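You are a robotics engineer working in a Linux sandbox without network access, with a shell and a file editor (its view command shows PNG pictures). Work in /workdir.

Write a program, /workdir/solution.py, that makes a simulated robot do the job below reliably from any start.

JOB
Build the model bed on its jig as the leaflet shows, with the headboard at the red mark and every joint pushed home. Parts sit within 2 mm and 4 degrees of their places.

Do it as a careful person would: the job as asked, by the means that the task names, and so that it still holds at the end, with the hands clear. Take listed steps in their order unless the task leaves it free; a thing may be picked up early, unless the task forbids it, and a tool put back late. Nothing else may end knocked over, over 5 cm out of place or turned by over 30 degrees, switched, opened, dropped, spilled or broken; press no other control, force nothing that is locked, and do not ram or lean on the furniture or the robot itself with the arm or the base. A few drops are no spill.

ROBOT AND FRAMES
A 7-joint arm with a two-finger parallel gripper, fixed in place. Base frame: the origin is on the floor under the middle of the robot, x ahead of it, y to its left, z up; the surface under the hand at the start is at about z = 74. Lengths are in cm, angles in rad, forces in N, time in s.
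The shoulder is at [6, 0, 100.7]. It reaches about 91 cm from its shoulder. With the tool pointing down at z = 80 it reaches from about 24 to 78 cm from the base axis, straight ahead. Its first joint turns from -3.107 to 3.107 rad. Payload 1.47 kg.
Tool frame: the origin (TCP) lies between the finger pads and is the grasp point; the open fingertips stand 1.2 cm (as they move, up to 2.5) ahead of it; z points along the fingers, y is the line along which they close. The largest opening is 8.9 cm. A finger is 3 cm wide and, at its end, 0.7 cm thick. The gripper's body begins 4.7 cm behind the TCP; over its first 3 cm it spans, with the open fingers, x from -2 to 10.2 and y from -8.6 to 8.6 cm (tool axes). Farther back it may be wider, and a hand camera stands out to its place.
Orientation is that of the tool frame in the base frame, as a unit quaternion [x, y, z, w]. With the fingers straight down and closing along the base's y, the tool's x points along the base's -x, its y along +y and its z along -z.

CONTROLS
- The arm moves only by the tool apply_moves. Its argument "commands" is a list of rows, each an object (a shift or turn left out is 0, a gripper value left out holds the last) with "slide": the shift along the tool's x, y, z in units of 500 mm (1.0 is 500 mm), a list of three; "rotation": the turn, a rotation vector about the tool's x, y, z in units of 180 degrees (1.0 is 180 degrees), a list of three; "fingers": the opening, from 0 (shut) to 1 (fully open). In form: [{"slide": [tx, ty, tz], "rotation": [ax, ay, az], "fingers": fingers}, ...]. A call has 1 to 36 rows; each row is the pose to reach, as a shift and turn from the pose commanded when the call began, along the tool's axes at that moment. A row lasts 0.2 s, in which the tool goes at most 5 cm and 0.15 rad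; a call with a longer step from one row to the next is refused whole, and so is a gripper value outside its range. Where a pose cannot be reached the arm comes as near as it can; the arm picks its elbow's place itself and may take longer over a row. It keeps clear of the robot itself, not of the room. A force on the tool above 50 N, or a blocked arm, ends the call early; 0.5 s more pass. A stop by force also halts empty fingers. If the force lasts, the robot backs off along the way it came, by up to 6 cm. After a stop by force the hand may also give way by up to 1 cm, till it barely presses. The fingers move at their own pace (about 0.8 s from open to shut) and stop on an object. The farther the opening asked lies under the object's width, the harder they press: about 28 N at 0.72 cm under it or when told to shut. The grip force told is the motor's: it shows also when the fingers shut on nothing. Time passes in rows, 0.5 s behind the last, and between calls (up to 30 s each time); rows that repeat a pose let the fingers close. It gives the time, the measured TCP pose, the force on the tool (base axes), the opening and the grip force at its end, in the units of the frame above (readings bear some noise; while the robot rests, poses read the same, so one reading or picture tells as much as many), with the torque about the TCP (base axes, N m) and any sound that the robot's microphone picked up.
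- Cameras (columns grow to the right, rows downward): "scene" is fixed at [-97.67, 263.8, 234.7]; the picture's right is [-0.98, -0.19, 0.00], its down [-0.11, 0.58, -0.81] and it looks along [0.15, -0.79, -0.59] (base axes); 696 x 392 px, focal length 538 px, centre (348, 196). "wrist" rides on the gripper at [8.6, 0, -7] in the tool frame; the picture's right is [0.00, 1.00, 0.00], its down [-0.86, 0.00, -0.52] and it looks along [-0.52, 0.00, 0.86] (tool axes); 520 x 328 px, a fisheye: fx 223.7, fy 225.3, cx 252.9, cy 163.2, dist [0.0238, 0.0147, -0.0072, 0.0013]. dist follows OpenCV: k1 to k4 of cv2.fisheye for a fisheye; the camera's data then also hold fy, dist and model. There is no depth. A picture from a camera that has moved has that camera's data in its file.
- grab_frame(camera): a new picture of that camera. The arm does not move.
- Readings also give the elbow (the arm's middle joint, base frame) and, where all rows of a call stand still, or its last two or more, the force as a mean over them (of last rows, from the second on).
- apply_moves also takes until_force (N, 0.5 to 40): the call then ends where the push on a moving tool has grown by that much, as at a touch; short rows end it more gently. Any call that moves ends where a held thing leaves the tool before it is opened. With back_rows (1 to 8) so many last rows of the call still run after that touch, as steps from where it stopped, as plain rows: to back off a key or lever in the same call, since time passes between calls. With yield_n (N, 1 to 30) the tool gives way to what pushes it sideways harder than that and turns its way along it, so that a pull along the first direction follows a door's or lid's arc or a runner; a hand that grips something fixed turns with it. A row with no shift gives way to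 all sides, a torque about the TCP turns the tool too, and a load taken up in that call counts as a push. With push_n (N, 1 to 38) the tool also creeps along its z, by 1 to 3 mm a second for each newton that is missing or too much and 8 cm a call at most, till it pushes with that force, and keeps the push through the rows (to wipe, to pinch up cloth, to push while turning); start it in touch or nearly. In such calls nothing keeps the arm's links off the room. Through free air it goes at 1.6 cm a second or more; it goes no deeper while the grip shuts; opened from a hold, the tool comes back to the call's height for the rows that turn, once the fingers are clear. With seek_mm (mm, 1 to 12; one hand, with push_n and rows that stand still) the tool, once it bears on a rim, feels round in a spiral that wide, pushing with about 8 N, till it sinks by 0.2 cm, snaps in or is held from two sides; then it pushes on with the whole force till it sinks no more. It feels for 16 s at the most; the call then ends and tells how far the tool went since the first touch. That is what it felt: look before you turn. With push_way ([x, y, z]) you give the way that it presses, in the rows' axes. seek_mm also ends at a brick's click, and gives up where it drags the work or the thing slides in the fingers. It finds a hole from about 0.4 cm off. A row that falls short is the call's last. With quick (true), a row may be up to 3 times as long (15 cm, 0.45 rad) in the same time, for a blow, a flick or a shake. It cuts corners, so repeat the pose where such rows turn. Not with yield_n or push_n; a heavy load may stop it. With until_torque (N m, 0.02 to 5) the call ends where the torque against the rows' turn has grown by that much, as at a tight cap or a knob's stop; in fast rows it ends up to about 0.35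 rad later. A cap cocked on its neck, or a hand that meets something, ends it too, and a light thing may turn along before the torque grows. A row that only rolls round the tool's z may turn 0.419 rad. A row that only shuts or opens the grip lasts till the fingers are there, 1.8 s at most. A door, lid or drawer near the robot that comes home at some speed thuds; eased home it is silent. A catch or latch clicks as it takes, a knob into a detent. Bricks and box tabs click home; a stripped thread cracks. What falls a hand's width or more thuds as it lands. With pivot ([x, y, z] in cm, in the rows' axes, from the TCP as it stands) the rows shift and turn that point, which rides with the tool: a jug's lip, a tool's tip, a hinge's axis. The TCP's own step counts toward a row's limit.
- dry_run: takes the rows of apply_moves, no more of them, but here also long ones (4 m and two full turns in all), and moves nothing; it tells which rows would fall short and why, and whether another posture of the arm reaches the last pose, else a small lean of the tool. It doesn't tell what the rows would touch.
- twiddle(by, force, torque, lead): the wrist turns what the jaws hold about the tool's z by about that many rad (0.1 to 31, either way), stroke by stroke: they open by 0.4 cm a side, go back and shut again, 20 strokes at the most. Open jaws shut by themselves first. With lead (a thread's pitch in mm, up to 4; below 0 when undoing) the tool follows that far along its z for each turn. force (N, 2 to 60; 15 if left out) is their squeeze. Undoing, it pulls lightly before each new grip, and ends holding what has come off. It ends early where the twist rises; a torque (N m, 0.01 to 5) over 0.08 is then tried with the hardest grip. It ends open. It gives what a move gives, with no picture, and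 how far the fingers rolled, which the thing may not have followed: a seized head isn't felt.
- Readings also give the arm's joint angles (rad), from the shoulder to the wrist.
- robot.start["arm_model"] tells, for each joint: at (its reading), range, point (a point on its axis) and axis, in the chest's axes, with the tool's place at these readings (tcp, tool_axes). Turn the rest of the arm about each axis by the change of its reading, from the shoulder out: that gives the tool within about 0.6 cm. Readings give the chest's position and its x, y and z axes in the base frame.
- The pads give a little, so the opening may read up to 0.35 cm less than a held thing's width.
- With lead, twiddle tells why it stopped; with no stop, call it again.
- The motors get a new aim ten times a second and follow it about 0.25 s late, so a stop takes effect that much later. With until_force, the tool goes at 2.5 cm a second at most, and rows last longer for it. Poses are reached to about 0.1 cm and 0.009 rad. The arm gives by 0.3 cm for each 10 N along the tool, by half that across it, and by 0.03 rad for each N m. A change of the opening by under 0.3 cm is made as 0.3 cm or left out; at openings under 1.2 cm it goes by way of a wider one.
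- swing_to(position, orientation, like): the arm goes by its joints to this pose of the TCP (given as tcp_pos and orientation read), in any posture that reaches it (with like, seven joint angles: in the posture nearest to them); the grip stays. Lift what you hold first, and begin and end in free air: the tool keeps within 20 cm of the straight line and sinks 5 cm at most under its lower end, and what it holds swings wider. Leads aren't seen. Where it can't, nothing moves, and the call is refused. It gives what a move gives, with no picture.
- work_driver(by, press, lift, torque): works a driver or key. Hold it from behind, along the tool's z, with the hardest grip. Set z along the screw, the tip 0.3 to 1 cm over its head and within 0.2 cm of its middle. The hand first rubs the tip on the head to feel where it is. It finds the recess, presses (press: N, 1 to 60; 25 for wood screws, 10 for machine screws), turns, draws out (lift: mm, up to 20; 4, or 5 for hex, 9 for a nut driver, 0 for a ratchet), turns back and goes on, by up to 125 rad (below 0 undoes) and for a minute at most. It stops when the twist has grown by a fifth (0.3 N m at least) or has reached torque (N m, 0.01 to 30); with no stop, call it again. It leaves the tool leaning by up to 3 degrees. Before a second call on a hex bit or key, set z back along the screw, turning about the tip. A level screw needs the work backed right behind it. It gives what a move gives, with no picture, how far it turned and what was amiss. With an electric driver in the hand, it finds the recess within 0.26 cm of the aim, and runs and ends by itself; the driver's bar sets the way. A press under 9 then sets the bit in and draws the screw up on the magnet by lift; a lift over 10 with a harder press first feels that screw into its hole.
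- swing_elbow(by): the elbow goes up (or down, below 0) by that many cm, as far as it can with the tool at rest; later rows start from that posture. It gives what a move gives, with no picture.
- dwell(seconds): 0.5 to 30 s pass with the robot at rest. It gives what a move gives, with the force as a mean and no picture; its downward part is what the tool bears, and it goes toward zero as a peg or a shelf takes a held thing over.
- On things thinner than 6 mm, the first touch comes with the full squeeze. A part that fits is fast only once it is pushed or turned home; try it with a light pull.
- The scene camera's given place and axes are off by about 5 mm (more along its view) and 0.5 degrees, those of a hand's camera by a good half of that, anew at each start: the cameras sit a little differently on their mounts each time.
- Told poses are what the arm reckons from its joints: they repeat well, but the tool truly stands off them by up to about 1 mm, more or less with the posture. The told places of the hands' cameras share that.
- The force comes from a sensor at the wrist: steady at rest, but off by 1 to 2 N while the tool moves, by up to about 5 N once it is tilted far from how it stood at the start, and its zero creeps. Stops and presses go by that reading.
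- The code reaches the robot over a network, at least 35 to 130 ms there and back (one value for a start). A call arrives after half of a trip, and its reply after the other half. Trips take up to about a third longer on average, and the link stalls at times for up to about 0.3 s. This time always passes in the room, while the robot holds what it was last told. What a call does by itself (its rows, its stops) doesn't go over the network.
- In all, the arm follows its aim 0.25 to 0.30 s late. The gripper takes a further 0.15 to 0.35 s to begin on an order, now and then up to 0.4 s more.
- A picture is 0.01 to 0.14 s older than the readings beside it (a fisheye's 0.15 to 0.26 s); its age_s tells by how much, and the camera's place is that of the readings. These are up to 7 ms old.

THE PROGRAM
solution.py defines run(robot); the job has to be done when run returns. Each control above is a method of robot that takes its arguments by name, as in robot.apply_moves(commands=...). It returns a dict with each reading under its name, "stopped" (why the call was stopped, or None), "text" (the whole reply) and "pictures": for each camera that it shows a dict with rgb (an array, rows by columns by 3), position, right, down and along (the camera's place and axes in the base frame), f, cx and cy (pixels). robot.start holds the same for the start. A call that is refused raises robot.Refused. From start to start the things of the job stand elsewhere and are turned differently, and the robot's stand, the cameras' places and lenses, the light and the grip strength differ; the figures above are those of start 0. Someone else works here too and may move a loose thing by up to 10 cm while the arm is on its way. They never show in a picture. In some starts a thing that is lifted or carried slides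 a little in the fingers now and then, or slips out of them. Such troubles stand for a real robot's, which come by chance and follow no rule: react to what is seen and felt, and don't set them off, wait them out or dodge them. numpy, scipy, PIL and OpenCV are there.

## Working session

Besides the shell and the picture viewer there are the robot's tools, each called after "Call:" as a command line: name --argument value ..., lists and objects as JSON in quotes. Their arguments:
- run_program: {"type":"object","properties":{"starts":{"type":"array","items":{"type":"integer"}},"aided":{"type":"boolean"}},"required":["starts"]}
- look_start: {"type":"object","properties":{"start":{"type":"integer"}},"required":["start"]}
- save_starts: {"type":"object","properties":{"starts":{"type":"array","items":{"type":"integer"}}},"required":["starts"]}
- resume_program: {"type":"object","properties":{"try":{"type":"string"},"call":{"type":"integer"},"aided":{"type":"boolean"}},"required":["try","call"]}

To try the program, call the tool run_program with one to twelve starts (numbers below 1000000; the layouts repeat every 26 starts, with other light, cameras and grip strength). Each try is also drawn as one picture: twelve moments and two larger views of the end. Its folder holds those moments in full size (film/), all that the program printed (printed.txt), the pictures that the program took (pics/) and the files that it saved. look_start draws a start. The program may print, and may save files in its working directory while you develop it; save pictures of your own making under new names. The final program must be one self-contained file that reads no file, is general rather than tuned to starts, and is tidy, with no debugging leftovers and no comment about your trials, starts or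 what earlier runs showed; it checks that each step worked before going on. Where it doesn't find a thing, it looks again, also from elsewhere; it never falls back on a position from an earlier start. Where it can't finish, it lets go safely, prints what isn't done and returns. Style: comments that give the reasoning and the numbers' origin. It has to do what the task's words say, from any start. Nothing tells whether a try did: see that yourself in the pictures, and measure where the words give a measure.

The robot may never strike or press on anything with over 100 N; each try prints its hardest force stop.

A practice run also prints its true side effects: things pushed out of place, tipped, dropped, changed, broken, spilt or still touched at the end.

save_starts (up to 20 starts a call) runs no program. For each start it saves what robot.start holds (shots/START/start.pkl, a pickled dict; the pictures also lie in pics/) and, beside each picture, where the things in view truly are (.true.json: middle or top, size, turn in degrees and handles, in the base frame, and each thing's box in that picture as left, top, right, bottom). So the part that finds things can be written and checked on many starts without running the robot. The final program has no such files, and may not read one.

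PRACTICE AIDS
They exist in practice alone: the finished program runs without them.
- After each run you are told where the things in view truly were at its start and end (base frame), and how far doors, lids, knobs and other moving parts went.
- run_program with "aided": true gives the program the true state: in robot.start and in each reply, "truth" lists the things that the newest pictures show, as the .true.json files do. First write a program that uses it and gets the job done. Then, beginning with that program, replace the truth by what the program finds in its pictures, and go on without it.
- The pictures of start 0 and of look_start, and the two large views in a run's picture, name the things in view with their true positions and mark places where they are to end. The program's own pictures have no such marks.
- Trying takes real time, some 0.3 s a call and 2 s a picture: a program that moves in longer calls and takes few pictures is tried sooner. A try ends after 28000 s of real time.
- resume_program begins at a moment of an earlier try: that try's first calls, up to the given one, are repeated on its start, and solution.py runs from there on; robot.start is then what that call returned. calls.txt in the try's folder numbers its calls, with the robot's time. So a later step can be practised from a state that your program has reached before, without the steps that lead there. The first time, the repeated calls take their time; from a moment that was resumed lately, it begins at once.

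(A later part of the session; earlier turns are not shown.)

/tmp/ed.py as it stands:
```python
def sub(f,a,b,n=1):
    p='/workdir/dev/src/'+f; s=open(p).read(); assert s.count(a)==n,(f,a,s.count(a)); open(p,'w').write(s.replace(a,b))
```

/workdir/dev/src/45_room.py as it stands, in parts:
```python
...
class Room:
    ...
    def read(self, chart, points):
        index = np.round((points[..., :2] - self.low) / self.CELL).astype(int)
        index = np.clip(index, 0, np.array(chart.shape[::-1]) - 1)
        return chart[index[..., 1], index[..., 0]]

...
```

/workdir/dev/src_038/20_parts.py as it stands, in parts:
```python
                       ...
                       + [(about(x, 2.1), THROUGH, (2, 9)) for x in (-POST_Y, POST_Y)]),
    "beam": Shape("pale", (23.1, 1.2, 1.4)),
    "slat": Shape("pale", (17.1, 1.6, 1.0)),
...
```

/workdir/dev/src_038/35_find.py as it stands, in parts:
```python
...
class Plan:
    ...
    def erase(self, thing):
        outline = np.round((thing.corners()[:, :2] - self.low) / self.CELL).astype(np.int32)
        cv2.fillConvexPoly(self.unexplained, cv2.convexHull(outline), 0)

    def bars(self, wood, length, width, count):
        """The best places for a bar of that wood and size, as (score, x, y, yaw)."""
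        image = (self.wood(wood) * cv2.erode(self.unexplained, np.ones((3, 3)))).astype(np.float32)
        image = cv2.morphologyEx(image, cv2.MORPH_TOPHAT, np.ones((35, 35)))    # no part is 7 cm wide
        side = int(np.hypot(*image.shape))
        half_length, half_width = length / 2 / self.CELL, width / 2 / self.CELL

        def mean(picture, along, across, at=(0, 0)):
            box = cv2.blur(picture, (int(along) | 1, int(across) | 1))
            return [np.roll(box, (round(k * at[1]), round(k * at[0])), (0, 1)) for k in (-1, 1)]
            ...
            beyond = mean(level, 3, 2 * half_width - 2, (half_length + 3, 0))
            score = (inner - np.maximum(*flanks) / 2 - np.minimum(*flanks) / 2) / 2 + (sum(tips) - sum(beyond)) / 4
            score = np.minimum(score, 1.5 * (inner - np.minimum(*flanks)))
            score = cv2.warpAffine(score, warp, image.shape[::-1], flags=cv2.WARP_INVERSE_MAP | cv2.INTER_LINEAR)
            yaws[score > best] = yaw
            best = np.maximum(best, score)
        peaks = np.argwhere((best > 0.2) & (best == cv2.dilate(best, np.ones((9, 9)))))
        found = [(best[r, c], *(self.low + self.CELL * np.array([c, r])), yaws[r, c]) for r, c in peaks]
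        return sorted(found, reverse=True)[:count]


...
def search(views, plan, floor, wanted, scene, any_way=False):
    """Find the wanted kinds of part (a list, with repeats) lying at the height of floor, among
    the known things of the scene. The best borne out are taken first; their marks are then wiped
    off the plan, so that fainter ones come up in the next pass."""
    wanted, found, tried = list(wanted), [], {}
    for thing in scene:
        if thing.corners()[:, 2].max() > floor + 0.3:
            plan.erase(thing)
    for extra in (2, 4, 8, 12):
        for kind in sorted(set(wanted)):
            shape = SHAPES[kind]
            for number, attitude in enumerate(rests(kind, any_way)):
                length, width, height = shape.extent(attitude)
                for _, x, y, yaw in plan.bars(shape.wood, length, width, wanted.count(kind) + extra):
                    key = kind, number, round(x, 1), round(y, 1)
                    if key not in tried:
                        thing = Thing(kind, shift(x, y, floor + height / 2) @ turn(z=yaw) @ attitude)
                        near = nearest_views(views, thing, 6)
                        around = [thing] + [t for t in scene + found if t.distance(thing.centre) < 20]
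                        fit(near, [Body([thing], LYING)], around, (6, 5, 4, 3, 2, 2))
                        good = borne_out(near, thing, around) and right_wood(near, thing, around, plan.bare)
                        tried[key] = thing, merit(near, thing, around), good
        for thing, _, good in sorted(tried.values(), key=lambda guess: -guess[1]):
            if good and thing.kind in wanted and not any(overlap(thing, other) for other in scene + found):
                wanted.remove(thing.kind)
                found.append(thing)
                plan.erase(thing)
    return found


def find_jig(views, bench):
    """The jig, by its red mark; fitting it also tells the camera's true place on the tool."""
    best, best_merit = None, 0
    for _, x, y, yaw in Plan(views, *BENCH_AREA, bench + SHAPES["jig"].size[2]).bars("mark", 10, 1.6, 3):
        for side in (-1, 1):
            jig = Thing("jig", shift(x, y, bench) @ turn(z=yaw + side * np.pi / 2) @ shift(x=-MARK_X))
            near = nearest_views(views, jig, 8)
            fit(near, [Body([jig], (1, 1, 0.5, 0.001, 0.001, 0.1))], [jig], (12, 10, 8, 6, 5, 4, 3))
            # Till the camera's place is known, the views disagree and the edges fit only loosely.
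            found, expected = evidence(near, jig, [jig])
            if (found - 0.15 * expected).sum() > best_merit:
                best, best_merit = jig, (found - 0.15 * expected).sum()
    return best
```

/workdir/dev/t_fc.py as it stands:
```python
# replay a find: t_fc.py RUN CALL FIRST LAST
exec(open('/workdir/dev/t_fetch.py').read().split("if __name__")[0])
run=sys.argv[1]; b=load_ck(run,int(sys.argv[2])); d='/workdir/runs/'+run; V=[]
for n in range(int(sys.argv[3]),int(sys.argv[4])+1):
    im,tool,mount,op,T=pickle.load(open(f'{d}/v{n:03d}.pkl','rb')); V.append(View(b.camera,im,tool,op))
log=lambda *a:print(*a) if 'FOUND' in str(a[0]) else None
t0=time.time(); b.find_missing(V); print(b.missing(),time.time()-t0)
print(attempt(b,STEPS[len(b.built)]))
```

```bash
cd /workdir; sync; uptime; ps aux --sort=-%cpu | head -4 | cut -c1-150; cat > /tmp/p.py <<'EOF'
import cProfile,pstats,sys
sys.argv=['x','038_start5','163','42','46']
cProfile.run(open('/workdir/dev/t_fc.py').read(),'/tmp/prof')
pstats.Stats('/tmp/prof').sort_stats('tottime').print_stats(12)
EOF
python3 /tmp/p.py | cut -c1-150 | tail -24; head -12 dev/src/10_geom.py
```

```text
 13:48:59 up 10:59,  0 users,  load average: 1.88, 1.96, 2.97
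USER       PID %CPU %MEM    VSZ   RSS TTY      STAT START   TIME COMMAND
root      3086  0.4  0.0      0     0 ?        I    09:20   1:20 [kdamond.0]
root         1  0.4  0.3  65384 13500 ?        S<Ll 02:49   2:55 /process_api --firecracker-init --addr 0.0.0.0:2024 --max-ws-buffer-size 32768 --bloc
[] 171.42172718048096
ok ['side 0.30>1.05@48,-14', 'side 0.15'] 6s
Tue Dec 29 13:51:57 2026    /tmp/prof

         26239094 function calls (26218478 primitive calls) in 177.833 seconds

   Ordered by: internal time
   List reduced from 2537 to 12 due to restriction <12>

   ncalls  tottime  percall  cumtime  percall filename:lineno(function)
    38208   38.371    0.001   38.371    0.001 {blur}
    19104   27.602    0.001   27.602    0.001 {warpAffine}
      144   21.383    0.148  106.966    0.743 /workdir/dev/src/35_find.py:60(bars)
  1030403   14.948    0.000   14.948    0.000 {method 'reduce' of 'numpy.ufunc' objects}
    80701    8.058    0.000    8.058    0.000 {remap}
    45988    5.237    0.000   15.603    0.000 {built-in method builtins.sum}
    26882    5.030    0.000   27.330    0.001 /workdir/dev/src/30_vision.py:98(edges)
   170207    3.467    0.000   12.598    0.000 /workdir/dev/src/20_parts.py:185(inside)
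   506516    3.134    0.000    3.254    0.000 /workdir/dev/src/10_geom.py:39(carry)
   125615    2.936    0.000    4.697    0.000 /workdir/dev/src/30_vision.py:36(project)


"""Builds the model bed on its jig, step by step as the leaflet shows.

The wrist camera surveys the bench, and models of the jig and the twenty parts are fitted to the
edges in its pictures; the same fit tells the camera's true place on the tool. Each part is then
gripped (by way of a lay-by if it is far off or the wrong way up), sighted in the fingers together
with the work, lowered into its joints under a light push, and measured where it sits. Whatever
has been moved, has slid or has fallen is sought again and taken from where it then lies.
"""

import collections
import contextlib
import functools
```

```bash
cd /workdir && python3 - <<'EOF'
exec(open('/tmp/ed.py').read())
sub('35_find.py','''    def bars(self, wood, length, width, count):
        """The best places for a bar of that wood and size, as (score, x, y, yaw)."""''','''    def bars(self, wood, length, width):
        """The places for a bar of that wood and size, as (score, x, y, yaw), the best first."""''')
sub('35_find.py','''        return sorted(found, reverse=True)[:count]''','''        return sorted(found, reverse=True)''')
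sub('35_find.py','''    wanted, found, tried = list(wanted), [], {}
''','''    wanted, found, tried, bars = list(wanted), [], {}, functools.lru_cache(None)(plan.bars)
''')
sub('35_find.py','''plan.bars(shape.wood, length, width, wanted.count(kind) + extra):''','''bars(shape.wood, length, width)[:wanted.count(kind) + extra]:''')
sub('35_find.py','''                found.append(thing)
                plan.erase(thing)
''','''                found.append(thing)
                plan.erase(thing)
                bars.cache_clear()
''')
sub('35_find.py','''.bars("mark", 10, 1.6, 3):''','''.bars("mark", 10, 1.6)[:3]:''')
EOF
python3 dev/t_fc.py 038_start5 163 42 46; sed -n '/DROP beam forced drop 2.6[0-9]* \[43.5/,/^slat 1/p' runs/038_start10/log.txt | grep -v "edge \[\|checkpoint\|measure" | cut -c1-170 | awk '/\[v/{printf "%s", $0; next} {print}' | sed -E 's/ +/ /g' | head -60
```

```text
  FOUND in space side rail [52.915 10.557 77.179] [-0.232  0.968 -0.098]
[] 57.804837703704834
ok ['side 0.30>1.05@48,-14', 'side 0.15'] 4s
 DROP beam forced drop 2.67 [43.54 4.47 98.52] 877.4
 TROUBLE a part slipped out of the fingers
PRINT centre beam: a part slipped out of the fingers
centre beam 878.9
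 [v105 call 376] [v106 call 378] [v107 call 380] [v108 call 382] [v109 call 384] FOUND flat beam 73.9 False [33.591 -9.37 74.459] [ 0. 1. -0.] ev 580/779 48/59 True
 find again [42.39 2.856 96.814] []
centre beam 895.0
 SWING [33.6 2.8 88.05] [32.698 -9.993 83.908] [-0.117 -0.888 0.323 3.068 0.379 0.661 -0.192]
 see beam True ev 108/126 5/5
 [v110 call 388] pick beam cost 7.6 tilt 0.75 roll -0.00 moved [ 0.097 -0.03 -0. ] None w 1.36 28.2 [-0.044 0.038 0.051]
 free [ 0.055 0.654 -0.01 ] gain 13.4 True
 [v111 call 392] hand [ 0. -0.027 0.004 0.003 -0. -0.001] work [ 0.04 0.051 -0.01 ] ev 51/64 5/5
 free [ 0.204 0.009 -0.025] gain -1.0 True
 [v112 call 394] hand [ 0.009 -0.022 0. 0.002 0. -0. ] work [-0.116 0.038 0.088] ev 59/64 5/5
 lower stopped in row 4: [-0.095 0.011 0.026 -0.002 -0.001 -0.001] [-0.2 -0.2 1. ]
 SWING [ 45.59 -6.17 100.84] [ 45.5 -2.807 100.703] [-1.1 0.525 0.955 1.555 0.086 1.93 0.719]
 see beam True ev 17/100 0/8
 [v113 call 402] TROUBLE a part is not where it was
PRINT centre beam: a part is not where it was
centre beam 962.8
 [v114 call 404] [v115 call 406] [v116 call 408] [v117 call 410] [v118 call 412] DOUBT beam [43.842 -4.466 85.4 ] ev 32/475 5/63 8.232144617873779
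 FOUND flat beam 75.7 False [ 54.43 -14.359 76.351] [0. 0. 1.] ev 425/688 22/50 False
 FOUND flat beam 74.9 False [ 54.398 -14.332 75.452] [-0. 1. 0.] ev 564/704 34/55 True
 find again [43.842 -4.466 85.4 ] []
centre beam 980.7
 SWING [31.32 -4.06 91.1 ] [ 52.403 -12.438 84.779] [-0.056 -1.082 -0.161 3.06 -0.15 0.866 -0.005]
 see beam True ev 107/126 5/5
 [v119 call 416] pick beam cost 7.6 tilt 0.90 roll -0.00 moved [-0.028 -0.027 0. ] None w 1.36 28.0 [-0.028 -0.029 -0.033]
 free [-0.015 0.728 -0.003] gain 14.8 True
 SLID
 [v120 call 420] hand [-0.025 0.097 0.732 0.002 -0.004 -0.001] work [ 0.036 -0.02 0.009] ev 73/75 5/5
 free [ 0.185 -0.257 -0.015] gain 2.6 True
 [v121 call 422] hand [ 0.012 -0.01 -0.002 -0. 0.001 0. ] work [-0.096 0.047 0.049] ev 68/76 5/5
 lower stopped in row 6: [ 0.524 -0.029 0.017 0.002 0. 0.005] [-0.2 -0.2 1.1]
 [v122 call 428] [v123 call 430] [v124 call 432] [v125 call 434] [v126 call 436] DOUBT beam [43.844 -4.437 85.4 ] ev 57/474 20/69 7.722260081235517
 FOUND flat beam 75.7 False [43.266 14.314 76.25 ] [-0. 1. 0.] ev 448/859 37/68 False
 DOUBT beam [43.844 -4.437 85.4 ] ev 57/474 20/69 7.722260081235517
 find again [43.349 -4.932 85.4 ] ['beam']
 [v127 call 438] [v128 call 440] [v129 call 442] [v130 call 444] [v131 call 446] [v132 call 448] DOUBT post [40.966 56.401 74.815] ev 62/188 40/44 59.870168156016625
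 find again [43.349 -4.932 85.4 ] ['beam']
 [v133 call 450] [v134 call 452] [v135 call 454] [v136 call 456] [v137 call 458] [v138 call 460] [v139 call 462] [v140 call 464] [v141 call 466] [v142 call 468] [v143 call 470] FOUND flat beam 75.7 False [54.093 3.439 76.249] [ 0. 1. -0.] ev 360/672 28/47 False
 find again [43.349 -4.932 85.4 ] ['beam']
 TROUBLE no beam was found
PRINT centre beam: no beam was found
centre beam 1170.7
 SWING [32.41 55.67 90.98] [46.573 7.904 88.101] [ 1.824 0.396 -0.686 1.972 -0.134 0.457 0.787]
 [v144 call 474] [v145 call 476] [v146 call 478] [v147 call 480] [v148 call 482] FOUND flat beam 75.7 False [64.398 16.105 76.349] [ 0. -0. 1.] ev 247/442 2/7 False
 FOUND in space beam [55.04 -0.969 78.269] [ 0.326 -0.93 -0.172]
 find again [53.847 17.578 74.772] []
centre beam 1220.8
 see beam True ev 115/132 5/5
 [v149 call 485] pick beam cost 7.5 tilt 0.59 roll -0.17 moved [-0.095 -0.017 0. ] None w 1.36 28.1 [ 0.004 -0.049 0.04 ]
 free [ 0.054 0.662 -0.015] gain 10.2 True
 [v150 call 489] hand [ 0.003 -0.039 0.003 -0. 0. 0. ] work [-0.045 -0.006 0.117] ev 50/62 5/5
 free [-0.082 0.461 0.004] gain 5.7 True
 [v151 call 491] hand [ 0.003 0.019 0.004 0.002 0. -0. ] work [-0.13 0.044 0.016] ev 56/62 5/5
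 lower stopped in row 4: [-0.066 -0.059 0.015 0.001 -0.004 -0.005] [-0.1 0.1 0.8]
 see beam True ev 79/102 7/8
 [v152 call 497] pick beam cost 4.1 tilt 0.82 roll 0.00 moved [-0.078 -0.26 -0.001] None w 1.21 28.0 [0.042 0.007 0.045]
 free [-0.234 -0.316 -0.015] gain -0.8 True
```

```bash
cd /workdir && python3 - <<'EOF'
exec(open('/tmp/ed.py').read())
sub('20_parts.py','(23.1, 1.2, 1.4)','(23.1, 1.2, 1.37)')
EOF
dev/mk.sh dev/dbg.py && rm -rf dev/src_039 && cp -r dev/src dev/src_039; sync
```

```text
(no output)
```

Call:
run_program --starts '[97,105,106,107,108,109,110,111,112,113,114,115]'

```text
start 97: the program ran to its end; ended at 1229 s after 719 calls; force stops 0; side effects: none; picture: runs/039_start97/film.png
truly, at the start (base frame, cm): model leg middle [34.8, 38.0, 76.8], turned 141.0 degrees; model leg middle [59.4, 29.5, 76.8], turned 8.0 degrees; model leg middle [32.6, -26.8, 76.8], turned -127.0 degrees; model leg middle [32.9, -16.5, 76.8], turned -127.0 degrees; long side rail middle [32.2, 13.5, 75.3], turned 89.0 degrees; long side rail middle [36.9, 3.6, 75.3], turned -85.0 degrees; foot rail middle [57.3, -5.8, 75.3], turned 2.0 degrees; notched head rail middle [51.5, 33.7, 75.3], turned 0.0 degrees; centre beam middle [53.7, -10.6, 74.7], turned 1.0 degrees; model slat middle [55.9, -15.5, 74.5], turned 6.0 degrees; model slat middle [56.2, -21.0, 74.5], turned -1.0 degrees; model slat middle [54.3, -24.4, 74.5], turned 1.0 degrees; model slat middle [68.7, -28.9, 74.5], turned 180.0 degrees; model slat middle [53.4, 55.8, 74.5], turned -170.0 degrees; forked post middle [34.9, 49.0, 75.0], turned 8.0 degrees; forked post middle [39.8, -24.4, 75.0], turned -14.0 degrees
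truly, at the end (base frame, cm): model leg middle [62.3, 24.0, 77.8], turned 90.0 degrees; model leg middle [45.3, 24.0, 77.8], turned -90.0 degrees; model leg middle [62.3, 1.1, 77.8], turned -90.0 degrees; long side rail middle [62.3, 12.5, 79.3], turned 90.0 degrees; long side rail middle [45.3, 12.5, 79.3], turned -90.0 degrees; foot rail middle [53.8, 1.0, 79.3], turned 0.0 degrees; notched head rail middle [53.9, 24.0, 79.3], turned 180.0 degrees; centre beam middle [53.9, 12.5, 79.3], turned 90.0 degrees; model slat middle [53.8, 4.9, 80.5], turned 0.0 degrees; model slat middle [53.9, 20.1, 80.5], turned 0.0 degrees; model slat middle [53.9, 12.5, 80.5], turned 0.0 degrees; model slat middle [53.9, 8.7, 80.5], turned 180.0 degrees; model slat middle [53.9, 16.3, 80.5], turned -180.0 degrees; forked post middle [48.4, 24.1, 83.8], turned -90.0 degrees; forked post middle [59.4, 24.0, 83.8], turned 90.0 degrees; cherry plank middle [73.8, 28.5, 75.2], turned -180.0 degrees
head rail: a part slipped out of the fingers
slat 3: the grip missed
slat 3: the grip missed
right post: the part has slid in the fingers
plank 3: the cherry plank cannot be gripped
plank 3: the cherry plank cannot be gripped
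plank 3: the cherry plank cannot be gripped
plank 3: the cherry plank cannot be gripped
plank 3: the cherry plank cannot be gripped
plank 3: the cherry plank cannot be gripped
plank 3: the cherry plank cannot be gripped
plank 3: the cherry plank cannot be gripped
plank 3: the cherry plank cannot be gripped
plank 3: the cherry plank cannot be gripped
plank 3: the cherry plank cannot be gripped
plank 3: the cherry plank cannot be gripped
plank 3: the cherry plank cannot be gripped
plank 3: the cherry plank cannot be gripped
plank 3: the cherry plank cannot be gripped
plank 3: the cherry plank cannot be gripped
plank 3: the cherry plank cannot be gripped
plank 3: the cherry plank cannot be gripped
Stopped: plank 3 was given up
Not done: plank 3, cap

start 105: the program ran to its end; ended at 774 s after 439 calls; force stops 0; side effects: none; picture: runs/039_start105/film.png
truly, at the start (base frame, cm): model leg middle [40.3, 42.3, 76.8], turned 160.0 degrees; model leg middle [36.4, 56.6, 76.8], turned -178.0 degrees; model leg middle [37.5, -3.2, 76.8], turned 68.0 degrees; model leg middle [36.3, -15.1, 76.8], turned 165.0 degrees; long side rail middle [38.5, 17.5, 75.3], turned 92.0 degrees; long side rail middle [43.8, 19.6, 75.3], turned -86.0 degrees; foot rail middle [56.1, -0.8, 75.3], turned -6.0 degrees; notched head rail middle [70.1, 36.6, 75.3], turned -4.0 degrees; centre beam middle [57.5, -5.2, 74.7], turned -1.0 degrees; model slat middle [62.8, -10.0, 74.5], turned 3.0 degrees; model slat middle [59.3, -15.1, 74.5], turned -4.0 degrees; model slat middle [56.4, -22.6, 74.5], turned -1.0 degrees; model slat middle [57.9, -27.6, 74.5], turned -180.0 degrees; model slat middle [66.0, 60.5, 74.5], turned 4.0 degrees; forked post middle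 [42.8, 52.6, 75.0], turned -8.0 degrees; forked post middle [44.0, -17.2, 75.0], turned -10.0 degrees
truly, at the end (base frame, cm): model leg middle [50.3, 6.0, 77.8], turned 90.0 degrees; model leg middle [50.3, 29.0, 77.8], turned 90.0 degrees; model leg middle [67.3, 29.0, 77.8], turned 90.0 degrees; model leg middle [67.3, 6.1, 77.8], turned -180.0 degrees; long side rail middle [67.3, 17.5, 79.3], turned 90.0 degrees; long side rail middle [50.3, 17.5, 79.3], turned -90.0 degrees; foot rail middle [58.9, 6.0, 79.3], turned 0.0 degrees; notched head rail middle [58.8, 29.0, 79.3], turned -180.0 degrees; centre beam middle [58.8, 17.5, 79.3], turned 90.0 degrees; model slat middle [58.8, 13.7, 80.5], turned 0.0 degrees; model slat middle [58.9, 9.9, 80.5], turned 0.0 degrees; model slat middle [58.8, 17.5, 80.5], turned 0.0 degrees; model slat middle [58.8, 21.3, 80.5], turned -180.0 degrees; model slat middle [58.8, 25.1, 80.5], turned 0.0 degrees; forked post middle [53.3, 29.0, 83.8], turned -90.0 degrees; forked post middle [64.3, 29.1, 83.8], turned -90.0 degrees
right foot leg: the grip missed
slat 5: a part slipped out of the fingers
The bed is built.

start 106: the program ran to its end; ended at 654 s after 389 calls; force stops 0; side effects: none; picture: runs/039_start106/film.png
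truly, at the start (base frame, cm): model leg middle [44.2, 35.5, 76.8], turned -72.0 degrees; model leg middle [40.6, 42.5, 76.8], turned -61.0 degrees; model leg middle [42.6, -19.9, 76.8], turned -158.0 degrees; model leg middle [47.2, -8.7, 76.8], turned 154.0 degrees; long side rail middle [41.2, 9.7, 75.3], turned -97.0 degrees; long side rail middle [48.8, 21.8, 75.3], turned 91.0 degrees; foot rail middle [62.8, -6.6, 75.3], turned -3.0 degrees; notched head rail middle [65.3, 31.4, 75.3], turned -179.0 degrees; centre beam middle [65.3, -10.6, 74.7], turned 3.0 degrees; model slat middle [67.0, -14.5, 74.5], turned -1.0 degrees; model slat middle [73.4, -20.2, 74.5], turned -5.0 degrees; model slat middle [66.3, -25.3, 74.5], turned -1.0 degrees; model slat middle [67.5, -29.9, 74.5], turned 6.0 degrees; model slat middle [70.1, 55.9, 74.5], turned 2.0 degrees; forked post middle [48.6, 46.6, 75.0], turned 14.0 degrees; forked post middle [50.3, -20.0, 75.0], turned -18.0 degrees
truly, at the end (base frame, cm): model leg middle [55.3, 1.0, 77.8], turned -90.0 degrees; model leg middle [72.3, 24.0, 77.8], turned -90.0 degrees; model leg middle [55.3, 24.0, 77.8], turned -90.0 degrees; model leg middle [72.3, 1.0, 77.8], turned -180.0 degrees; long side rail middle [55.4, 12.5, 79.3], turned -90.0 degrees; long side rail middle [72.4, 12.5, 79.3], turned 90.0 degrees; foot rail middle [63.9, 1.0, 79.3], turned 0.0 degrees; notched head rail middle [63.9, 24.0, 79.3], turned -180.0 degrees; centre beam middle [63.9, 12.5, 79.3], turned 90.0 degrees; model slat middle [63.9, 4.9, 80.5], turned 0.0 degrees; model slat middle [63.9, 16.3, 80.5], turned 0.0 degrees; model slat middle [63.8, 8.7, 80.5], turned 0.0 degrees; model slat middle [63.9, 12.5, 80.5], turned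 0.0 degrees; model slat middle [63.9, 20.1, 80.5], turned 0.0 degrees; forked post middle [69.4, 24.1, 83.8], turned -90.0 degrees; forked post middle [58.4, 24.0, 83.8], turned -90.0 degrees
The bed is built.

start 107: the program ran to its end; ended at 734 s after 428 calls; force stops 0; side effects: none; picture: runs/039_start107/film.png
truly, at the start (base frame, cm): model leg middle [40.5, 48.9, 76.8], turned 18.0 degrees; model leg middle [41.9, 57.9, 76.8], turned -22.0 degrees; model leg middle [48.8, -0.2, 76.8], turned 123.0 degrees; model leg middle [46.8, -6.0, 76.8], turned -171.0 degrees; long side rail middle [41.7, 24.3, 75.3], turned 93.0 degrees; long side rail middle [46.2, 18.2, 75.3], turned -87.0 degrees; foot rail middle [64.3, -0.3, 75.3], turned -3.0 degrees; notched head rail middle [60.9, 36.1, 75.3], turned 177.0 degrees; centre beam middle [63.7, -6.5, 74.7], turned -1.0 degrees; model slat middle [67.2, -9.9, 74.5], turned 0.0 degrees; model slat middle [72.8, -15.5, 74.5], turned -3.0 degrees; model slat middle [70.5, -20.1, 74.5], turned -1.0 degrees; model slat middle [77.2, -25.0, 74.5], turned 9.0 degrees; model slat middle [64.5, 60.9, 74.5], turned -179.0 degrees; forked post middle [48.0, 57.4, 75.0], turned -10.0 degrees; forked post middle [44.7, -18.9, 75.0], turned -10.0 degrees
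truly, at the end (base frame, cm): model leg middle [55.3, 29.1, 77.8], turned 0.0 degrees; model leg middle [72.3, 6.1, 77.8], turned -90.0 degrees; model leg middle [55.3, 6.1, 77.8], turned 90.0 degrees; model leg middle [72.3, 29.1, 77.8], turned -180.0 degrees; long side rail middle [72.3, 17.6, 79.3], turned 90.0 degrees; long side rail middle [55.3, 17.6, 79.3], turned -90.0 degrees; foot rail middle [63.9, 6.1, 79.3], turned 0.0 degrees; notched head rail middle [63.8, 29.1, 79.3], turned -180.0 degrees; centre beam middle [63.8, 17.6, 79.3], turned 90.0 degrees; model slat middle [63.8, 13.8, 80.5], turned 0.0 degrees; model slat middle [63.9, 10.0, 80.5], turned 0.0 degrees; model slat middle [63.8, 17.6, 80.5], turned 0.0 degrees; model slat middle [63.8, 21.4, 80.5], turned 0.0 degrees; model slat middle [63.8, 25.2, 80.5], turned -180.0 degrees; forked post middle [58.3, 29.1, 83.8], turned -90.0 degrees; forked post middle [69.3, 29.1, 83.8], turned -90.0 degrees
The bed is built.

start 108: the program ran to its end; ended at 1012 s after 560 calls; force stops 0; side effects: none; picture: runs/039_start108/film.png
truly, at the start (base frame, cm): model leg middle [37.3, 47.9, 76.8], turned 174.0 degrees; model leg middle [37.3, 41.9, 76.8], turned 162.0 degrees; model leg middle [32.6, 0.5, 76.8], turned -154.0 degrees; model leg middle [46.7, -14.5, 76.8], turned -161.0 degrees; long side rail middle [35.6, 22.4, 75.3], turned 83.0 degrees; long side rail middle [41.2, 23.5, 75.3], turned 87.0 degrees; foot rail middle [52.1, 2.9, 75.3], turned 0.0 degrees; notched head rail middle [55.8, 41.0, 75.3], turned 171.0 degrees; centre beam middle [51.0, -0.6, 74.7], turned 2.0 degrees; model slat middle [52.7, -5.5, 74.5], turned -2.0 degrees; model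 slat middle [63.6, -13.8, 74.5], turned -13.0 degrees; model slat middle [57.9, -22.4, 74.5], turned -1.0 degrees; model slat middle [54.6, -19.1, 74.5], turned 0.0 degrees; model slat middle [57.4, 66.5, 74.5], turned -6.0 degrees; forked post middle [37.8, 60.8, 75.0], turned -6.0 degrees; forked post middle [34.9, -11.5, 75.0], turned 7.0 degrees
truly, at the end (base frame, cm): model leg middle [45.3, 11.1, 77.8], turned 90.0 degrees; model leg middle [62.3, 11.1, 77.8], turned 90.0 degrees; model leg middle [62.3, 34.0, 77.8], turned 180.0 degrees; model leg middle [45.3, 34.1, 77.8], turned 180.0 degrees; long side rail middle [62.3, 22.5, 79.3], turned 90.0 degrees; long side rail middle [45.3, 22.6, 79.3], turned -90.0 degrees; foot rail middle [53.8, 11.1, 79.3], turned 0.0 degrees; notched head rail middle [53.8, 34.1, 79.3], turned 180.0 degrees; centre beam middle [53.8, 22.6, 79.3], turned 90.0 degrees; model slat middle [53.8, 18.7, 80.5], turned 0.0 degrees; model slat middle [53.8, 14.9, 80.5], turned 0.0 degrees; model slat middle [53.8, 22.6, 80.5], turned 0.0 degrees; model slat middle [53.8, 26.4, 80.5], turned 0.0 degrees; model slat middle [53.8, 30.2, 80.5], turned 0.0 degrees; forked post middle [48.4, 34.1, 83.8], turned -90.0 degrees; forked post middle [59.4, 34.1, 83.8], turned 90.0 degrees
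slat 1: the grip missed
slat 5: the grip missed
right post: a part slipped out of the fingers
left post: a part slipped out of the fingers
cap: a part slipped out of the fingers
The bed is built.

start 109: the program ran to its end; ended at 1203 s after 587 calls; force stops 0; side effects: none; picture: runs/039_start109/film.png
truly, at the start (base frame, cm): model leg middle [52.3, 29.1, 76.8], turned -99.0 degrees; model leg middle [46.3, 36.9, 76.8], turned 98.0 degrees; model leg middle [52.6, -16.1, 76.8], turned -115.0 degrees; model leg middle [46.1, -10.0, 76.8], turned 45.0 degrees; long side rail middle [46.5, 10.2, 75.3], turned -90.0 degrees; long side rail middle [53.6, 5.8, 75.3], turned -92.0 degrees; foot rail middle [70.1, -9.9, 75.3], turned 2.0 degrees; notched head rail middle [68.0, 26.2, 75.3], turned -179.0 degrees; centre beam middle [68.6, -14.7, 74.7], turned 4.0 degrees; model slat middle [75.9, -20.0, 74.5], turned 5.0 degrees; model slat middle [67.9, -24.2, 74.5], turned 2.0 degrees; model slat middle [79.3, -32.6, 74.5], turned -90.0 degrees; model slat middle [64.1, -35.0, 74.5], turned 2.0 degrees; model slat middle [71.8, 51.1, 74.5], turned 9.0 degrees; forked post middle [50.0, 47.0, 75.0], turned -3.0 degrees; forked post middle [52.3, -25.3, 75.0], turned 34.0 degrees
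truly, at the end (base frame, cm): model leg middle [60.3, 19.0, 77.8], turned -90.0 degrees; model leg middle [60.3, -4.0, 77.8], turned 90.0 degrees; model leg middle [77.3, -4.0, 77.8], turned -90.0 degrees; model leg middle [77.3, 19.0, 77.8], turned 90.0 degrees; long side rail middle [77.4, 7.5, 79.3], turned 90.0 degrees; long side rail middle [60.3, 7.5, 79.3], turned -90.0 degrees; foot rail middle [68.9, -4.0, 79.3], turned 0.0 degrees; notched head rail middle [68.9, 19.0, 79.3], turned -180.0 degrees; centre beam middle [68.9, 7.5, 79.3], turned 90.0 degrees; model slat middle [68.8, 7.5, 80.5], turned 0.0 degrees; model slat middle [68.9, -0.1, 80.5], turned 0.0 degrees; model slat middle [68.9, 15.1, 80.5], turned 0.0 degrees; model slat middle [68.9, 3.7, 80.5], turned 0.0 degrees; model slat middle [68.8, 11.3, 80.5], turned 0.0 degrees; forked post middle [74.4, 19.0, 83.8], turned -90.0 degrees; forked post middle [63.4, 19.1, 83.8], turned 90.0 degrees
left side rail: a part slipped out of the fingers
left side rail: the grip missed
left side rail: the grip missed
slat 4: the part has slid in the fingers
slat 5: the grip missed
The bed is built.

start 110: the program ran to its end; ended at 952 s after 501 calls; force stops 0; side effects: none; picture: runs/039_start110/film.png
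truly, at the start (base frame, cm): model leg middle [38.4, 44.6, 76.8], turned 7.0 degrees; model leg middle [32.5, 51.6, 76.8], turned -131.0 degrees; model leg middle [41.9, -2.4, 76.8], turned 167.0 degrees; model leg middle [33.3, -0.4, 76.8], turned -148.0 degrees; long side rail middle [31.2, 24.8, 75.3], turned -86.0 degrees; long side rail middle [38.1, 22.1, 75.3], turned -85.0 degrees; foot rail middle [55.4, 3.6, 75.3], turned 4.0 degrees; notched head rail middle [56.0, 41.1, 75.3], turned 172.0 degrees; centre beam middle [58.1, -1.6, 74.7], turned 1.0 degrees; model slat middle [55.0, -5.8, 74.5], turned -7.0 degrees; model slat middle [55.6, -10.6, 74.5], turned 179.0 degrees; model slat middle [35.1, -17.0, 74.5], turned -89.0 degrees; model slat middle [74.5, -14.1, 74.5], turned 42.0 degrees; model slat middle [58.9, 66.4, 74.5], turned -4.0 degrees; forked post middle [37.7, 56.0, 75.0], turned 0.0 degrees; forked post middle [40.5, -16.6, 75.0], turned 5.0 degrees
truly, at the end (base frame, cm): model leg middle [45.3, 34.1, 77.8], turned -180.0 degrees; model leg middle [62.3, 34.1, 77.8], turned -180.0 degrees; model leg middle [62.3, 11.0, 77.8], turned 180.0 degrees; model leg middle [45.3, 11.0, 77.8], turned 180.0 degrees; long side rail middle [45.4, 22.6, 79.3], turned -90.0 degrees; long side rail middle [62.4, 22.6, 79.3], turned 90.0 degrees; foot rail middle [53.9, 11.1, 79.3], turned 0.0 degrees; notched head rail middle [53.9, 34.1, 79.3], turned -180.0 degrees; centre beam middle [53.9, 22.6, 79.3], turned 90.0 degrees; model slat middle [53.9, 15.0, 80.5], turned 0.0 degrees; model slat middle [53.9, 18.8, 80.5], turned -180.0 degrees; model slat middle [53.9, 22.6, 80.5], turned 0.0 degrees; model slat middle [53.9, 26.4, 80.5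], turned 0.0 degrees; model slat middle [53.9, 30.2, 80.5], turned 0.0 degrees; forked post middle [48.4, 34.1, 83.8], turned -90.0 degrees; forked post middle [59.4, 34.1, 83.8], turned 90.0 degrees
left head leg: a part slipped out of the fingers
left head leg: a part slipped out of the fingers
plank 2: the grip missed
The bed is built.

start 111: the program ran to its end; ended at 718 s after 411 calls; force stops 0; side effects: none; picture: runs/039_start111/film.png
truly, at the start (base frame, cm): model leg middle [43.8, 37.7, 76.8], turned 74.0 degrees; model leg middle [42.2, 54.9, 76.8], turned 128.0 degrees; model leg middle [42.9, -20.4, 76.8], turned -153.0 degrees; model leg middle [44.0, -9.6, 76.8], turned 81.0 degrees; long side rail middle [43.8, 9.2, 75.3], turned 79.0 degrees; long side rail middle [50.6, 9.6, 75.3], turned -92.0 degrees; foot rail middle [75.6, -6.4, 75.3], turned 6.0 degrees; notched head rail middle [62.6, 32.4, 75.3], turned -179.0 degrees; centre beam middle [61.6, -11.0, 74.7], turned 2.0 degrees; model slat middle [65.5, -16.0, 74.5], turned 1.0 degrees; model slat middle [64.5, -20.1, 74.5], turned -1.0 degrees; model slat middle [61.8, -24.3, 74.5], turned 5.0 degrees; model slat middle [65.0, -30.1, 74.5], turned -12.0 degrees; model slat middle [67.9, 56.2, 74.5], turned -4.0 degrees; forked post middle [48.4, 49.6, 75.0], turned 1.0 degrees; forked post middle [49.2, -25.6, 75.0], turned -7.0 degrees
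truly, at the end (base frame, cm): model leg middle [55.3, 1.0, 77.8], turned 0.0 degrees; model leg middle [72.3, 24.0, 77.8], turned 90.0 degrees; model leg middle [55.3, 24.0, 77.8], turned -90.0 degrees; model leg middle [72.3, 1.0, 77.8], turned 90.0 degrees; long side rail middle [72.4, 12.5, 79.3], turned 90.0 degrees; long side rail middle [55.4, 12.5, 79.3], turned -90.0 degrees; foot rail middle [63.9, 1.0, 79.3], turned 0.0 degrees; notched head rail middle [63.9, 24.0, 79.3], turned 180.0 degrees; centre beam middle [63.9, 12.5, 79.3], turned 90.0 degrees; model slat middle [63.9, 8.7, 80.5], turned 0.0 degrees; model slat middle [63.9, 12.5, 80.5], turned 0.0 degrees; model slat middle [63.9, 16.3, 80.5], turned 0.0 degrees; model slat middle [63.9, 4.9, 80.5], turned 0.0 degrees; model slat middle [63.9, 20.1, 80.5], turned 0.0 degrees; forked post middle [58.4, 24.0, 83.8], turned -90.0 degrees; forked post middle [69.4, 24.0, 83.8], turned 90.0 degrees
left post: the grip missed
plank 1: a part is not where it was
The bed is built.

start 112: the program ran to its end; ended at 671 s after 386 calls; force stops 0; side effects: none; picture: runs/039_start112/film.png
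truly, at the start (base frame, cm): model leg middle [42.2, 45.9, 76.8], turned 141.0 degrees; model leg middle [43.2, 28.3, 76.8], turned 20.0 degrees; model leg middle [55.3, -38.0, 76.8], turned 151.0 degrees; model leg middle [54.8, -30.7, 76.8], turned -154.0 degrees; long side rail middle [41.2, -0.1, 75.3], turned 87.0 degrees; long side rail middle [49.2, 9.7, 75.3], turned -92.0 degrees; foot rail middle [66.9, -14.5, 75.3], turned 9.0 degrees; notched head rail middle [65.0, 20.5, 75.3], turned 178.0 degrees; centre beam middle [52.2, -21.0, 74.7], turned -2.0 degrees; model slat middle [61.6, -25.1, 74.5], turned -2.0 degrees; model slat middle [74.6, -30.6, 74.5], turned 180.0 degrees; model slat middle [69.3, -38.2, 74.5], turned -150.0 degrees; model slat middle [50.4, -43.8, 74.5], turned -6.0 degrees; model slat middle [69.8, 46.6, 74.5], turned 3.0 degrees; forked post middle [48.7, 39.5, 75.0], turned -2.0 degrees; forked post middle [45.6, -33.1, 75.0], turned 22.0 degrees
truly, at the end (base frame, cm): model leg middle [72.3, -8.9, 77.8], turned 90.0 degrees; model leg middle [55.3, -9.0, 77.8], turned 0.0 degrees; model leg middle [72.3, 14.1, 77.8], turned -180.0 degrees; model leg middle [55.3, 14.0, 77.8], turned -90.0 degrees; long side rail middle [55.4, 2.5, 79.3], turned -90.0 degrees; long side rail middle [72.4, 2.6, 79.3], turned 90.0 degrees; foot rail middle [63.8, -9.0, 79.3], turned 0.0 degrees; notched head rail middle [63.9, 14.0, 79.3], turned -180.0 degrees; centre beam middle [63.8, 2.6, 79.3], turned 90.0 degrees; model slat middle [63.9, -5.0, 80.5], turned 0.0 degrees; model slat middle [63.9, 2.6, 80.5], turned -180.0 degrees; model slat middle [63.9, 6.4, 80.5], turned -180.0 degrees; model slat middle [63.9, -1.3, 80.5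], turned 0.0 degrees; model slat middle [63.9, 10.1, 80.5], turned 0.0 degrees; forked post middle [69.4, 14.1, 83.8], turned -90.0 degrees; forked post middle [58.4, 14.0, 83.8], turned 90.0 degrees
The bed is built.

start 113: the program ran to its end; ended at 932 s after 496 calls; force stops 0; side effects: none; picture: runs/039_start113/film.png
truly, at the start (base frame, cm): model leg middle [42.5, 23.0, 76.8], turned 180.0 degrees; model leg middle [41.1, 29.7, 76.8], turned -100.0 degrees; model leg middle [38.1, -25.0, 76.8], turned 153.0 degrees; model leg middle [37.3, -37.4, 76.8], turned 174.0 degrees; long side rail middle [36.7, 8.9, 75.3], turned 95.0 degrees; long side rail middle [42.6, -3.0, 75.3], turned -88.0 degrees; foot rail middle [56.8, -16.3, 75.3], turned -3.0 degrees; notched head rail middle [58.0, 21.1, 75.3], turned 178.0 degrees; centre beam middle [59.2, -20.4, 74.7], turned 0.0 degrees; model slat middle [72.7, -25.5, 74.5], turned 6.0 degrees; model slat middle [69.1, -33.2, 74.5], turned 7.0 degrees; model slat middle [53.0, -42.8, 74.5], turned -2.0 degrees; model slat middle [58.9, -38.3, 74.5], turned 178.0 degrees; model slat middle [52.3, 44.5, 74.5], turned 4.0 degrees; forked post middle [36.1, 38.9, 75.0], turned -2.0 degrees; forked post middle [44.7, -30.9, 75.0], turned 6.0 degrees
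truly, at the end (base frame, cm): model leg middle [67.3, 14.0, 77.8], turned -180.0 degrees; model leg middle [50.3, -9.0, 77.8], turned -180.0 degrees; model leg middle [67.3, -9.0, 77.8], turned -180.0 degrees; model leg middle [50.3, 14.0, 77.8], turned -180.0 degrees; long side rail middle [67.4, 2.5, 79.3], turned 90.0 degrees; long side rail middle [50.3, 2.5, 79.3], turned -90.0 degrees; foot rail middle [58.9, -9.0, 79.3], turned 0.0 degrees; notched head rail middle [58.9, 14.0, 79.3], turned -180.0 degrees; centre beam middle [58.8, 2.5, 79.3], turned 90.0 degrees; model slat middle [58.8, 6.3, 80.5], turned 0.0 degrees; model slat middle [58.8, 10.1, 80.5], turned 0.0 degrees; model slat middle [58.8, 2.5, 80.5], turned 0.0 degrees; model slat middle [58.8, -5.1, 80.5], turned -180.0 degrees; model slat middle [58.9, -1.3, 80.5], turned 0.0 degrees; forked post middle [64.4, 14.0, 83.8], turned -90.0 degrees; forked post middle [53.4, 14.0, 83.8], turned 90.0 degrees
centre beam: a part slipped out of the fingers
The bed is built.

start 114: the program ran to its end; ended at 807 s after 448 calls; force stops 0; side effects: none; picture: runs/039_start114/film.png
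truly, at the start (base frame, cm): model leg middle [36.7, 44.6, 76.8], turned 121.0 degrees; model leg middle [32.9, 60.0, 76.8], turned -117.0 degrees; model leg middle [30.6, -6.1, 76.8], turned 98.0 degrees; model leg middle [30.5, -11.3, 76.8], turned -99.0 degrees; long side rail middle [33.1, 17.1, 75.3], turned 93.0 degrees; long side rail middle [40.0, 11.8, 75.3], turned -90.0 degrees; foot rail middle [61.2, -1.9, 75.3], turned -3.0 degrees; notched head rail middle [48.2, 36.0, 75.3], turned 179.0 degrees; centre beam middle [46.2, -6.2, 74.7], turned 0.0 degrees; model slat middle [57.4, -10.8, 74.5], turned -5.0 degrees; model slat middle [56.6, -15.5, 74.5], turned -2.0 degrees; model slat middle [55.4, -19.4, 74.5], turned 0.0 degrees; model slat middle [50.4, -27.7, 74.5], turned 42.0 degrees; model slat middle [54.8, 60.0, 74.5], turned 0.0 degrees; forked post middle [41.0, 56.4, 75.0], turned 3.0 degrees; forked post middle [37.5, -14.6, 75.0], turned 4.0 degrees
truly, at the end (base frame, cm): model leg middle [62.3, 29.0, 77.8], turned 90.0 degrees; model leg middle [62.3, 6.0, 77.8], turned -180.0 degrees; model leg middle [45.3, 6.0, 77.8], turned -180.0 degrees; model leg middle [45.3, 29.0, 77.8], turned -90.0 degrees; long side rail middle [62.3, 17.5, 79.3], turned 90.0 degrees; long side rail middle [45.3, 17.5, 79.3], turned -90.0 degrees; foot rail middle [53.8, 6.0, 79.3], turned 0.0 degrees; notched head rail middle [53.9, 29.0, 79.3], turned -180.0 degrees; centre beam middle [53.8, 17.5, 79.3], turned 90.0 degrees; model slat middle [53.8, 9.9, 80.5], turned 0.0 degrees; model slat middle [53.8, 13.7, 80.5], turned 0.0 degrees; model slat middle [53.8, 21.3, 80.5], turned 0.0 degrees; model slat middle [53.8, 17.5, 80.5], turned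 0.0 degrees; model slat middle [53.8, 25.1, 80.5], turned 0.0 degrees; forked post middle [48.4, 29.0, 83.8], turned -90.0 degrees; forked post middle [59.4, 29.0, 83.8], turned 90.0 degrees
head rail: a part slipped out of the fingers
The bed is built.

start 115: the program ran to its end; ended at 705 s after 411 calls; force stops 0; side effects: none; picture: runs/039_start115/film.png
truly, at the start (base frame, cm): model leg middle [38.8, 30.8, 76.8], turned -164.0 degrees; model leg middle [35.6, 37.0, 76.8], turned 64.0 degrees; model leg middle [36.9, -11.3, 76.8], turned 27.0 degrees; model leg middle [44.5, -14.8, 76.8], turned 11.0 degrees; long side rail middle [32.3, 13.1, 75.3], turned 96.0 degrees; long side rail middle [36.7, 12.3, 75.3], turned -90.0 degrees; foot rail middle [56.5, -7.1, 75.3], turned 1.0 degrees; notched head rail middle [55.4, 32.3, 75.3], turned 178.0 degrees; centre beam middle [54.2, -10.4, 74.7], turned 0.0 degrees; model slat middle [30.6, -13.8, 74.5], turned -89.0 degrees; model slat middle [58.6, -16.3, 74.5], turned 9.0 degrees; model slat middle [52.2, -23.6, 74.5], turned 8.0 degrees; model slat middle [57.8, -36.9, 74.5], turned 21.0 degrees; model slat middle [52.9, 56.5, 74.5], turned 2.0 degrees; forked post middle [34.5, 47.1, 75.0], turned 6.0 degrees; forked post middle [38.3, -24.6, 75.0], turned 10.0 degrees
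truly, at the end (base frame, cm): model leg middle [62.3, 24.0, 77.8], turned -180.0 degrees; model leg middle [62.3, 1.0, 77.8], turned 0.0 degrees; model leg middle [45.3, 24.0, 77.8], turned 90.0 degrees; model leg middle [45.3, 1.0, 77.8], turned 0.0 degrees; long side rail middle [62.4, 12.5, 79.3], turned 90.0 degrees; long side rail middle [45.3, 12.5, 79.3], turned -90.0 degrees; foot rail middle [53.9, 1.0, 79.3], turned 0.0 degrees; notched head rail middle [53.9, 24.0, 79.3], turned 180.0 degrees; centre beam middle [53.9, 12.5, 79.3], turned 90.0 degrees; model slat middle [53.8, 16.3, 80.5], turned 0.0 degrees; model slat middle [53.8, 4.9, 80.5], turned 0.0 degrees; model slat middle [53.9, 8.7, 80.5], turned 0.0 degrees; model slat middle [53.9, 12.5, 80.5], turned 0.0 degrees; model slat middle [53.9, 20.1, 80.5], turned 180.0 degrees; forked post middle [48.4, 24.0, 83.8], turned -90.0 degrees; forked post middle [59.4, 24.0, 83.8], turned 90.0 degrees
left head leg: a part is not where it was
The bed is built.
```

```bash
cd /workdir; sync; sed -n '/^plank 1/,$p' runs/039_start97/log.txt | grep -v "edge \[\|measure\|free" | cut -c1-170 | awk '/\[v/{printf "%s", $0; next} {print}' | sed -E 's/ +/ /g' | head -50; cat dev/t_lay.py
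```

```text
plank 1 896.1
 <checkpoint step call 506>
 see cherry plank True ev 120/164 18/22
 [v122 call 508] pick cherry plank cost 0.7 tilt 0.00 roll -0.00 moved [-0.05 0.029 -0.002] None w 1.2 23.0 [-0.018 -0.073 0.036]
 [v123 call 512] hand [-0.027 0.136 -0.008 0.002 0. 0.006] work [-0.01 -0.048 0.104] ev 73/85 6/7
 [v124 call 514] hand [-0.013 -0. -0.007 0.005 -0. 0.001] work [-0.045 -0.092 0.064] ev 73/86 6/8
 align 2 [ 0.007 -0.08 0.061 -0.004 -0.006 -0.003]
 <checkpoint hover call 517>
 lower stopped in row 36: [ 0.012 -0.08 -0.109 -0.004 -0.002 -0.003] [-0.1 -0.4 0.7]
 [v125 call 521]plank 2 922.8
 <checkpoint step call 521>
 see dark plank True ev 137/164 18/20
 [v126 call 523] pick dark plank cost 0.1 tilt 0.00 roll -0.00 moved [ 0.014 -0.006 0.001] None w 1.2 23.1 [ 0.036 -0.019 0.01 ]
 [v127 call 527] hand [-0.028 0.059 -0.002 -0. 0. 0.004] work [ 0.001 -0.014 0.086] ev 53/70 3/6
 [v128 call 529] hand [-0.011 -0.001 0.004 -0. -0.001 0.002] work [-0.012 -0.04 0.005] ev 58/70 4/6
 align 2 [-0.003 0.044 -0.002 -0.003 0.001 0.003]
 <checkpoint hover call 532>
 lower stopped in row 26: [-0.032 -0.036 0.058 -0.003 0.001 0.003] [-0.7 -0.5 1.1]
 [v129 call 536]plank 3 947.2
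 <checkpoint step call 536>
 TROUBLE the cherry plank cannot be gripped
plank 3 947.2
 <checkpoint step call 536>
 [v130 call 538] [v131 call 540] [v132 call 542] [v133 call 544] [v134 call 546] find again [74.036 28.385 74.91 ] []
plank 3 962.4
 <checkpoint step call 546>
 TROUBLE the cherry plank cannot be gripped
plank 3 962.4
 <checkpoint step call 546>
 [v135 call 548] [v136 call 550] [v137 call 552] [v138 call 554] [v139 call 556] find again [74.036 28.385 74.91 ] []
plank 3 977.7
 <checkpoint step call 556>
 TROUBLE the cherry plank cannot be gripped
plank 3 977.7
 <checkpoint step call 556>
 [v140 call 558] [v141 call 560] [v142 call 562] [v143 call 564] [v144 call 566] find again [74.036 28.385 74.91 ] []
plank 3 993.1
 <checkpoint step call 566>
 TROUBLE the cherry plank cannot be gripped
plank 3 993.1
 <checkpoint step call 566>
 [v145 call 568] [v146 call 570] [v147 call 572] [v148 call 574] [v149 call 576] find again [74.036 28.385 74.91 ] []
plank 3 1008.4
 <checkpoint step call 576>
 TROUBLE the cherry plank cannot be gripped
plank 3 1008.4
 <checkpoint step call 576>
 [v150 call 578] [v151 call 580] [v152 call 582] [v153 call 584] [v154 call 586] find again [74.036 28.385 74.91 ] []
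plank 3 1023.6
 <checkpoint step call 586>
exec(open('/workdir/dev/ck.py').read())
def top(b,title='',sc=5):
    im=np.full((int(130*sc),int(76*sc),3),200,np.uint8)
    P=lambda p:np.int32(np.c_[(p[:,0]-20)*sc,(75-p[:,1])*sc])
    cl=(b.room.clutter>b.room.bench+.1)
    ys,xs=np.nonzero(cl[::2,::2]); pts=P(np.c_[xs*.2+20,ys*.2-60]); pts=pts[(pts[:,1]>=0)&(pts[:,1]<im.shape[0])&(pts[:,0]<im.shape[1])]; im[pts[:,1],pts[:,0]]=150
    for t in sorted(b.scene,key=lambda t:t.corners()[:,2].max()):
        col={'pale':(170,230,250),'cherry':(60,110,200),'dark':(30,40,70)}[t.shape.wood]
        if t.kind=='jig': col=(220,240,240)
        h=cv2.convexHull(P(t.corners())); cv2.fillConvexPoly(im,h,col); cv2.polylines(im,[h],True,(0,0,0))
    m=carry(b.jig.pose,[(13.7,-5,0),(13.7,5,0)]); cv2.polylines(im,[P(m)],False,(0,0,255),3)
    for t in b.loose: cv2.putText(im,''.join(w[0] for w in t.kind.split())+(t.kind[1] if ' ' not in t.kind else ''),tuple(P(t.centre[None])[0].tolist()),0,.4,(255,0,0),1)
    cv2.putText(im,title,(5,20),0,.6,(0,0,0),2)
    return im
if __name__=='__main__':
    I=[]
    for r in sys.argv[1:]:
        n=int(sorted(glob.glob(f'/workdir/runs/{r}/c0*.pkl'))[0][-8:-4]); I.append(top(load_ck(r,n),r))
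    sheet(I,4)
```

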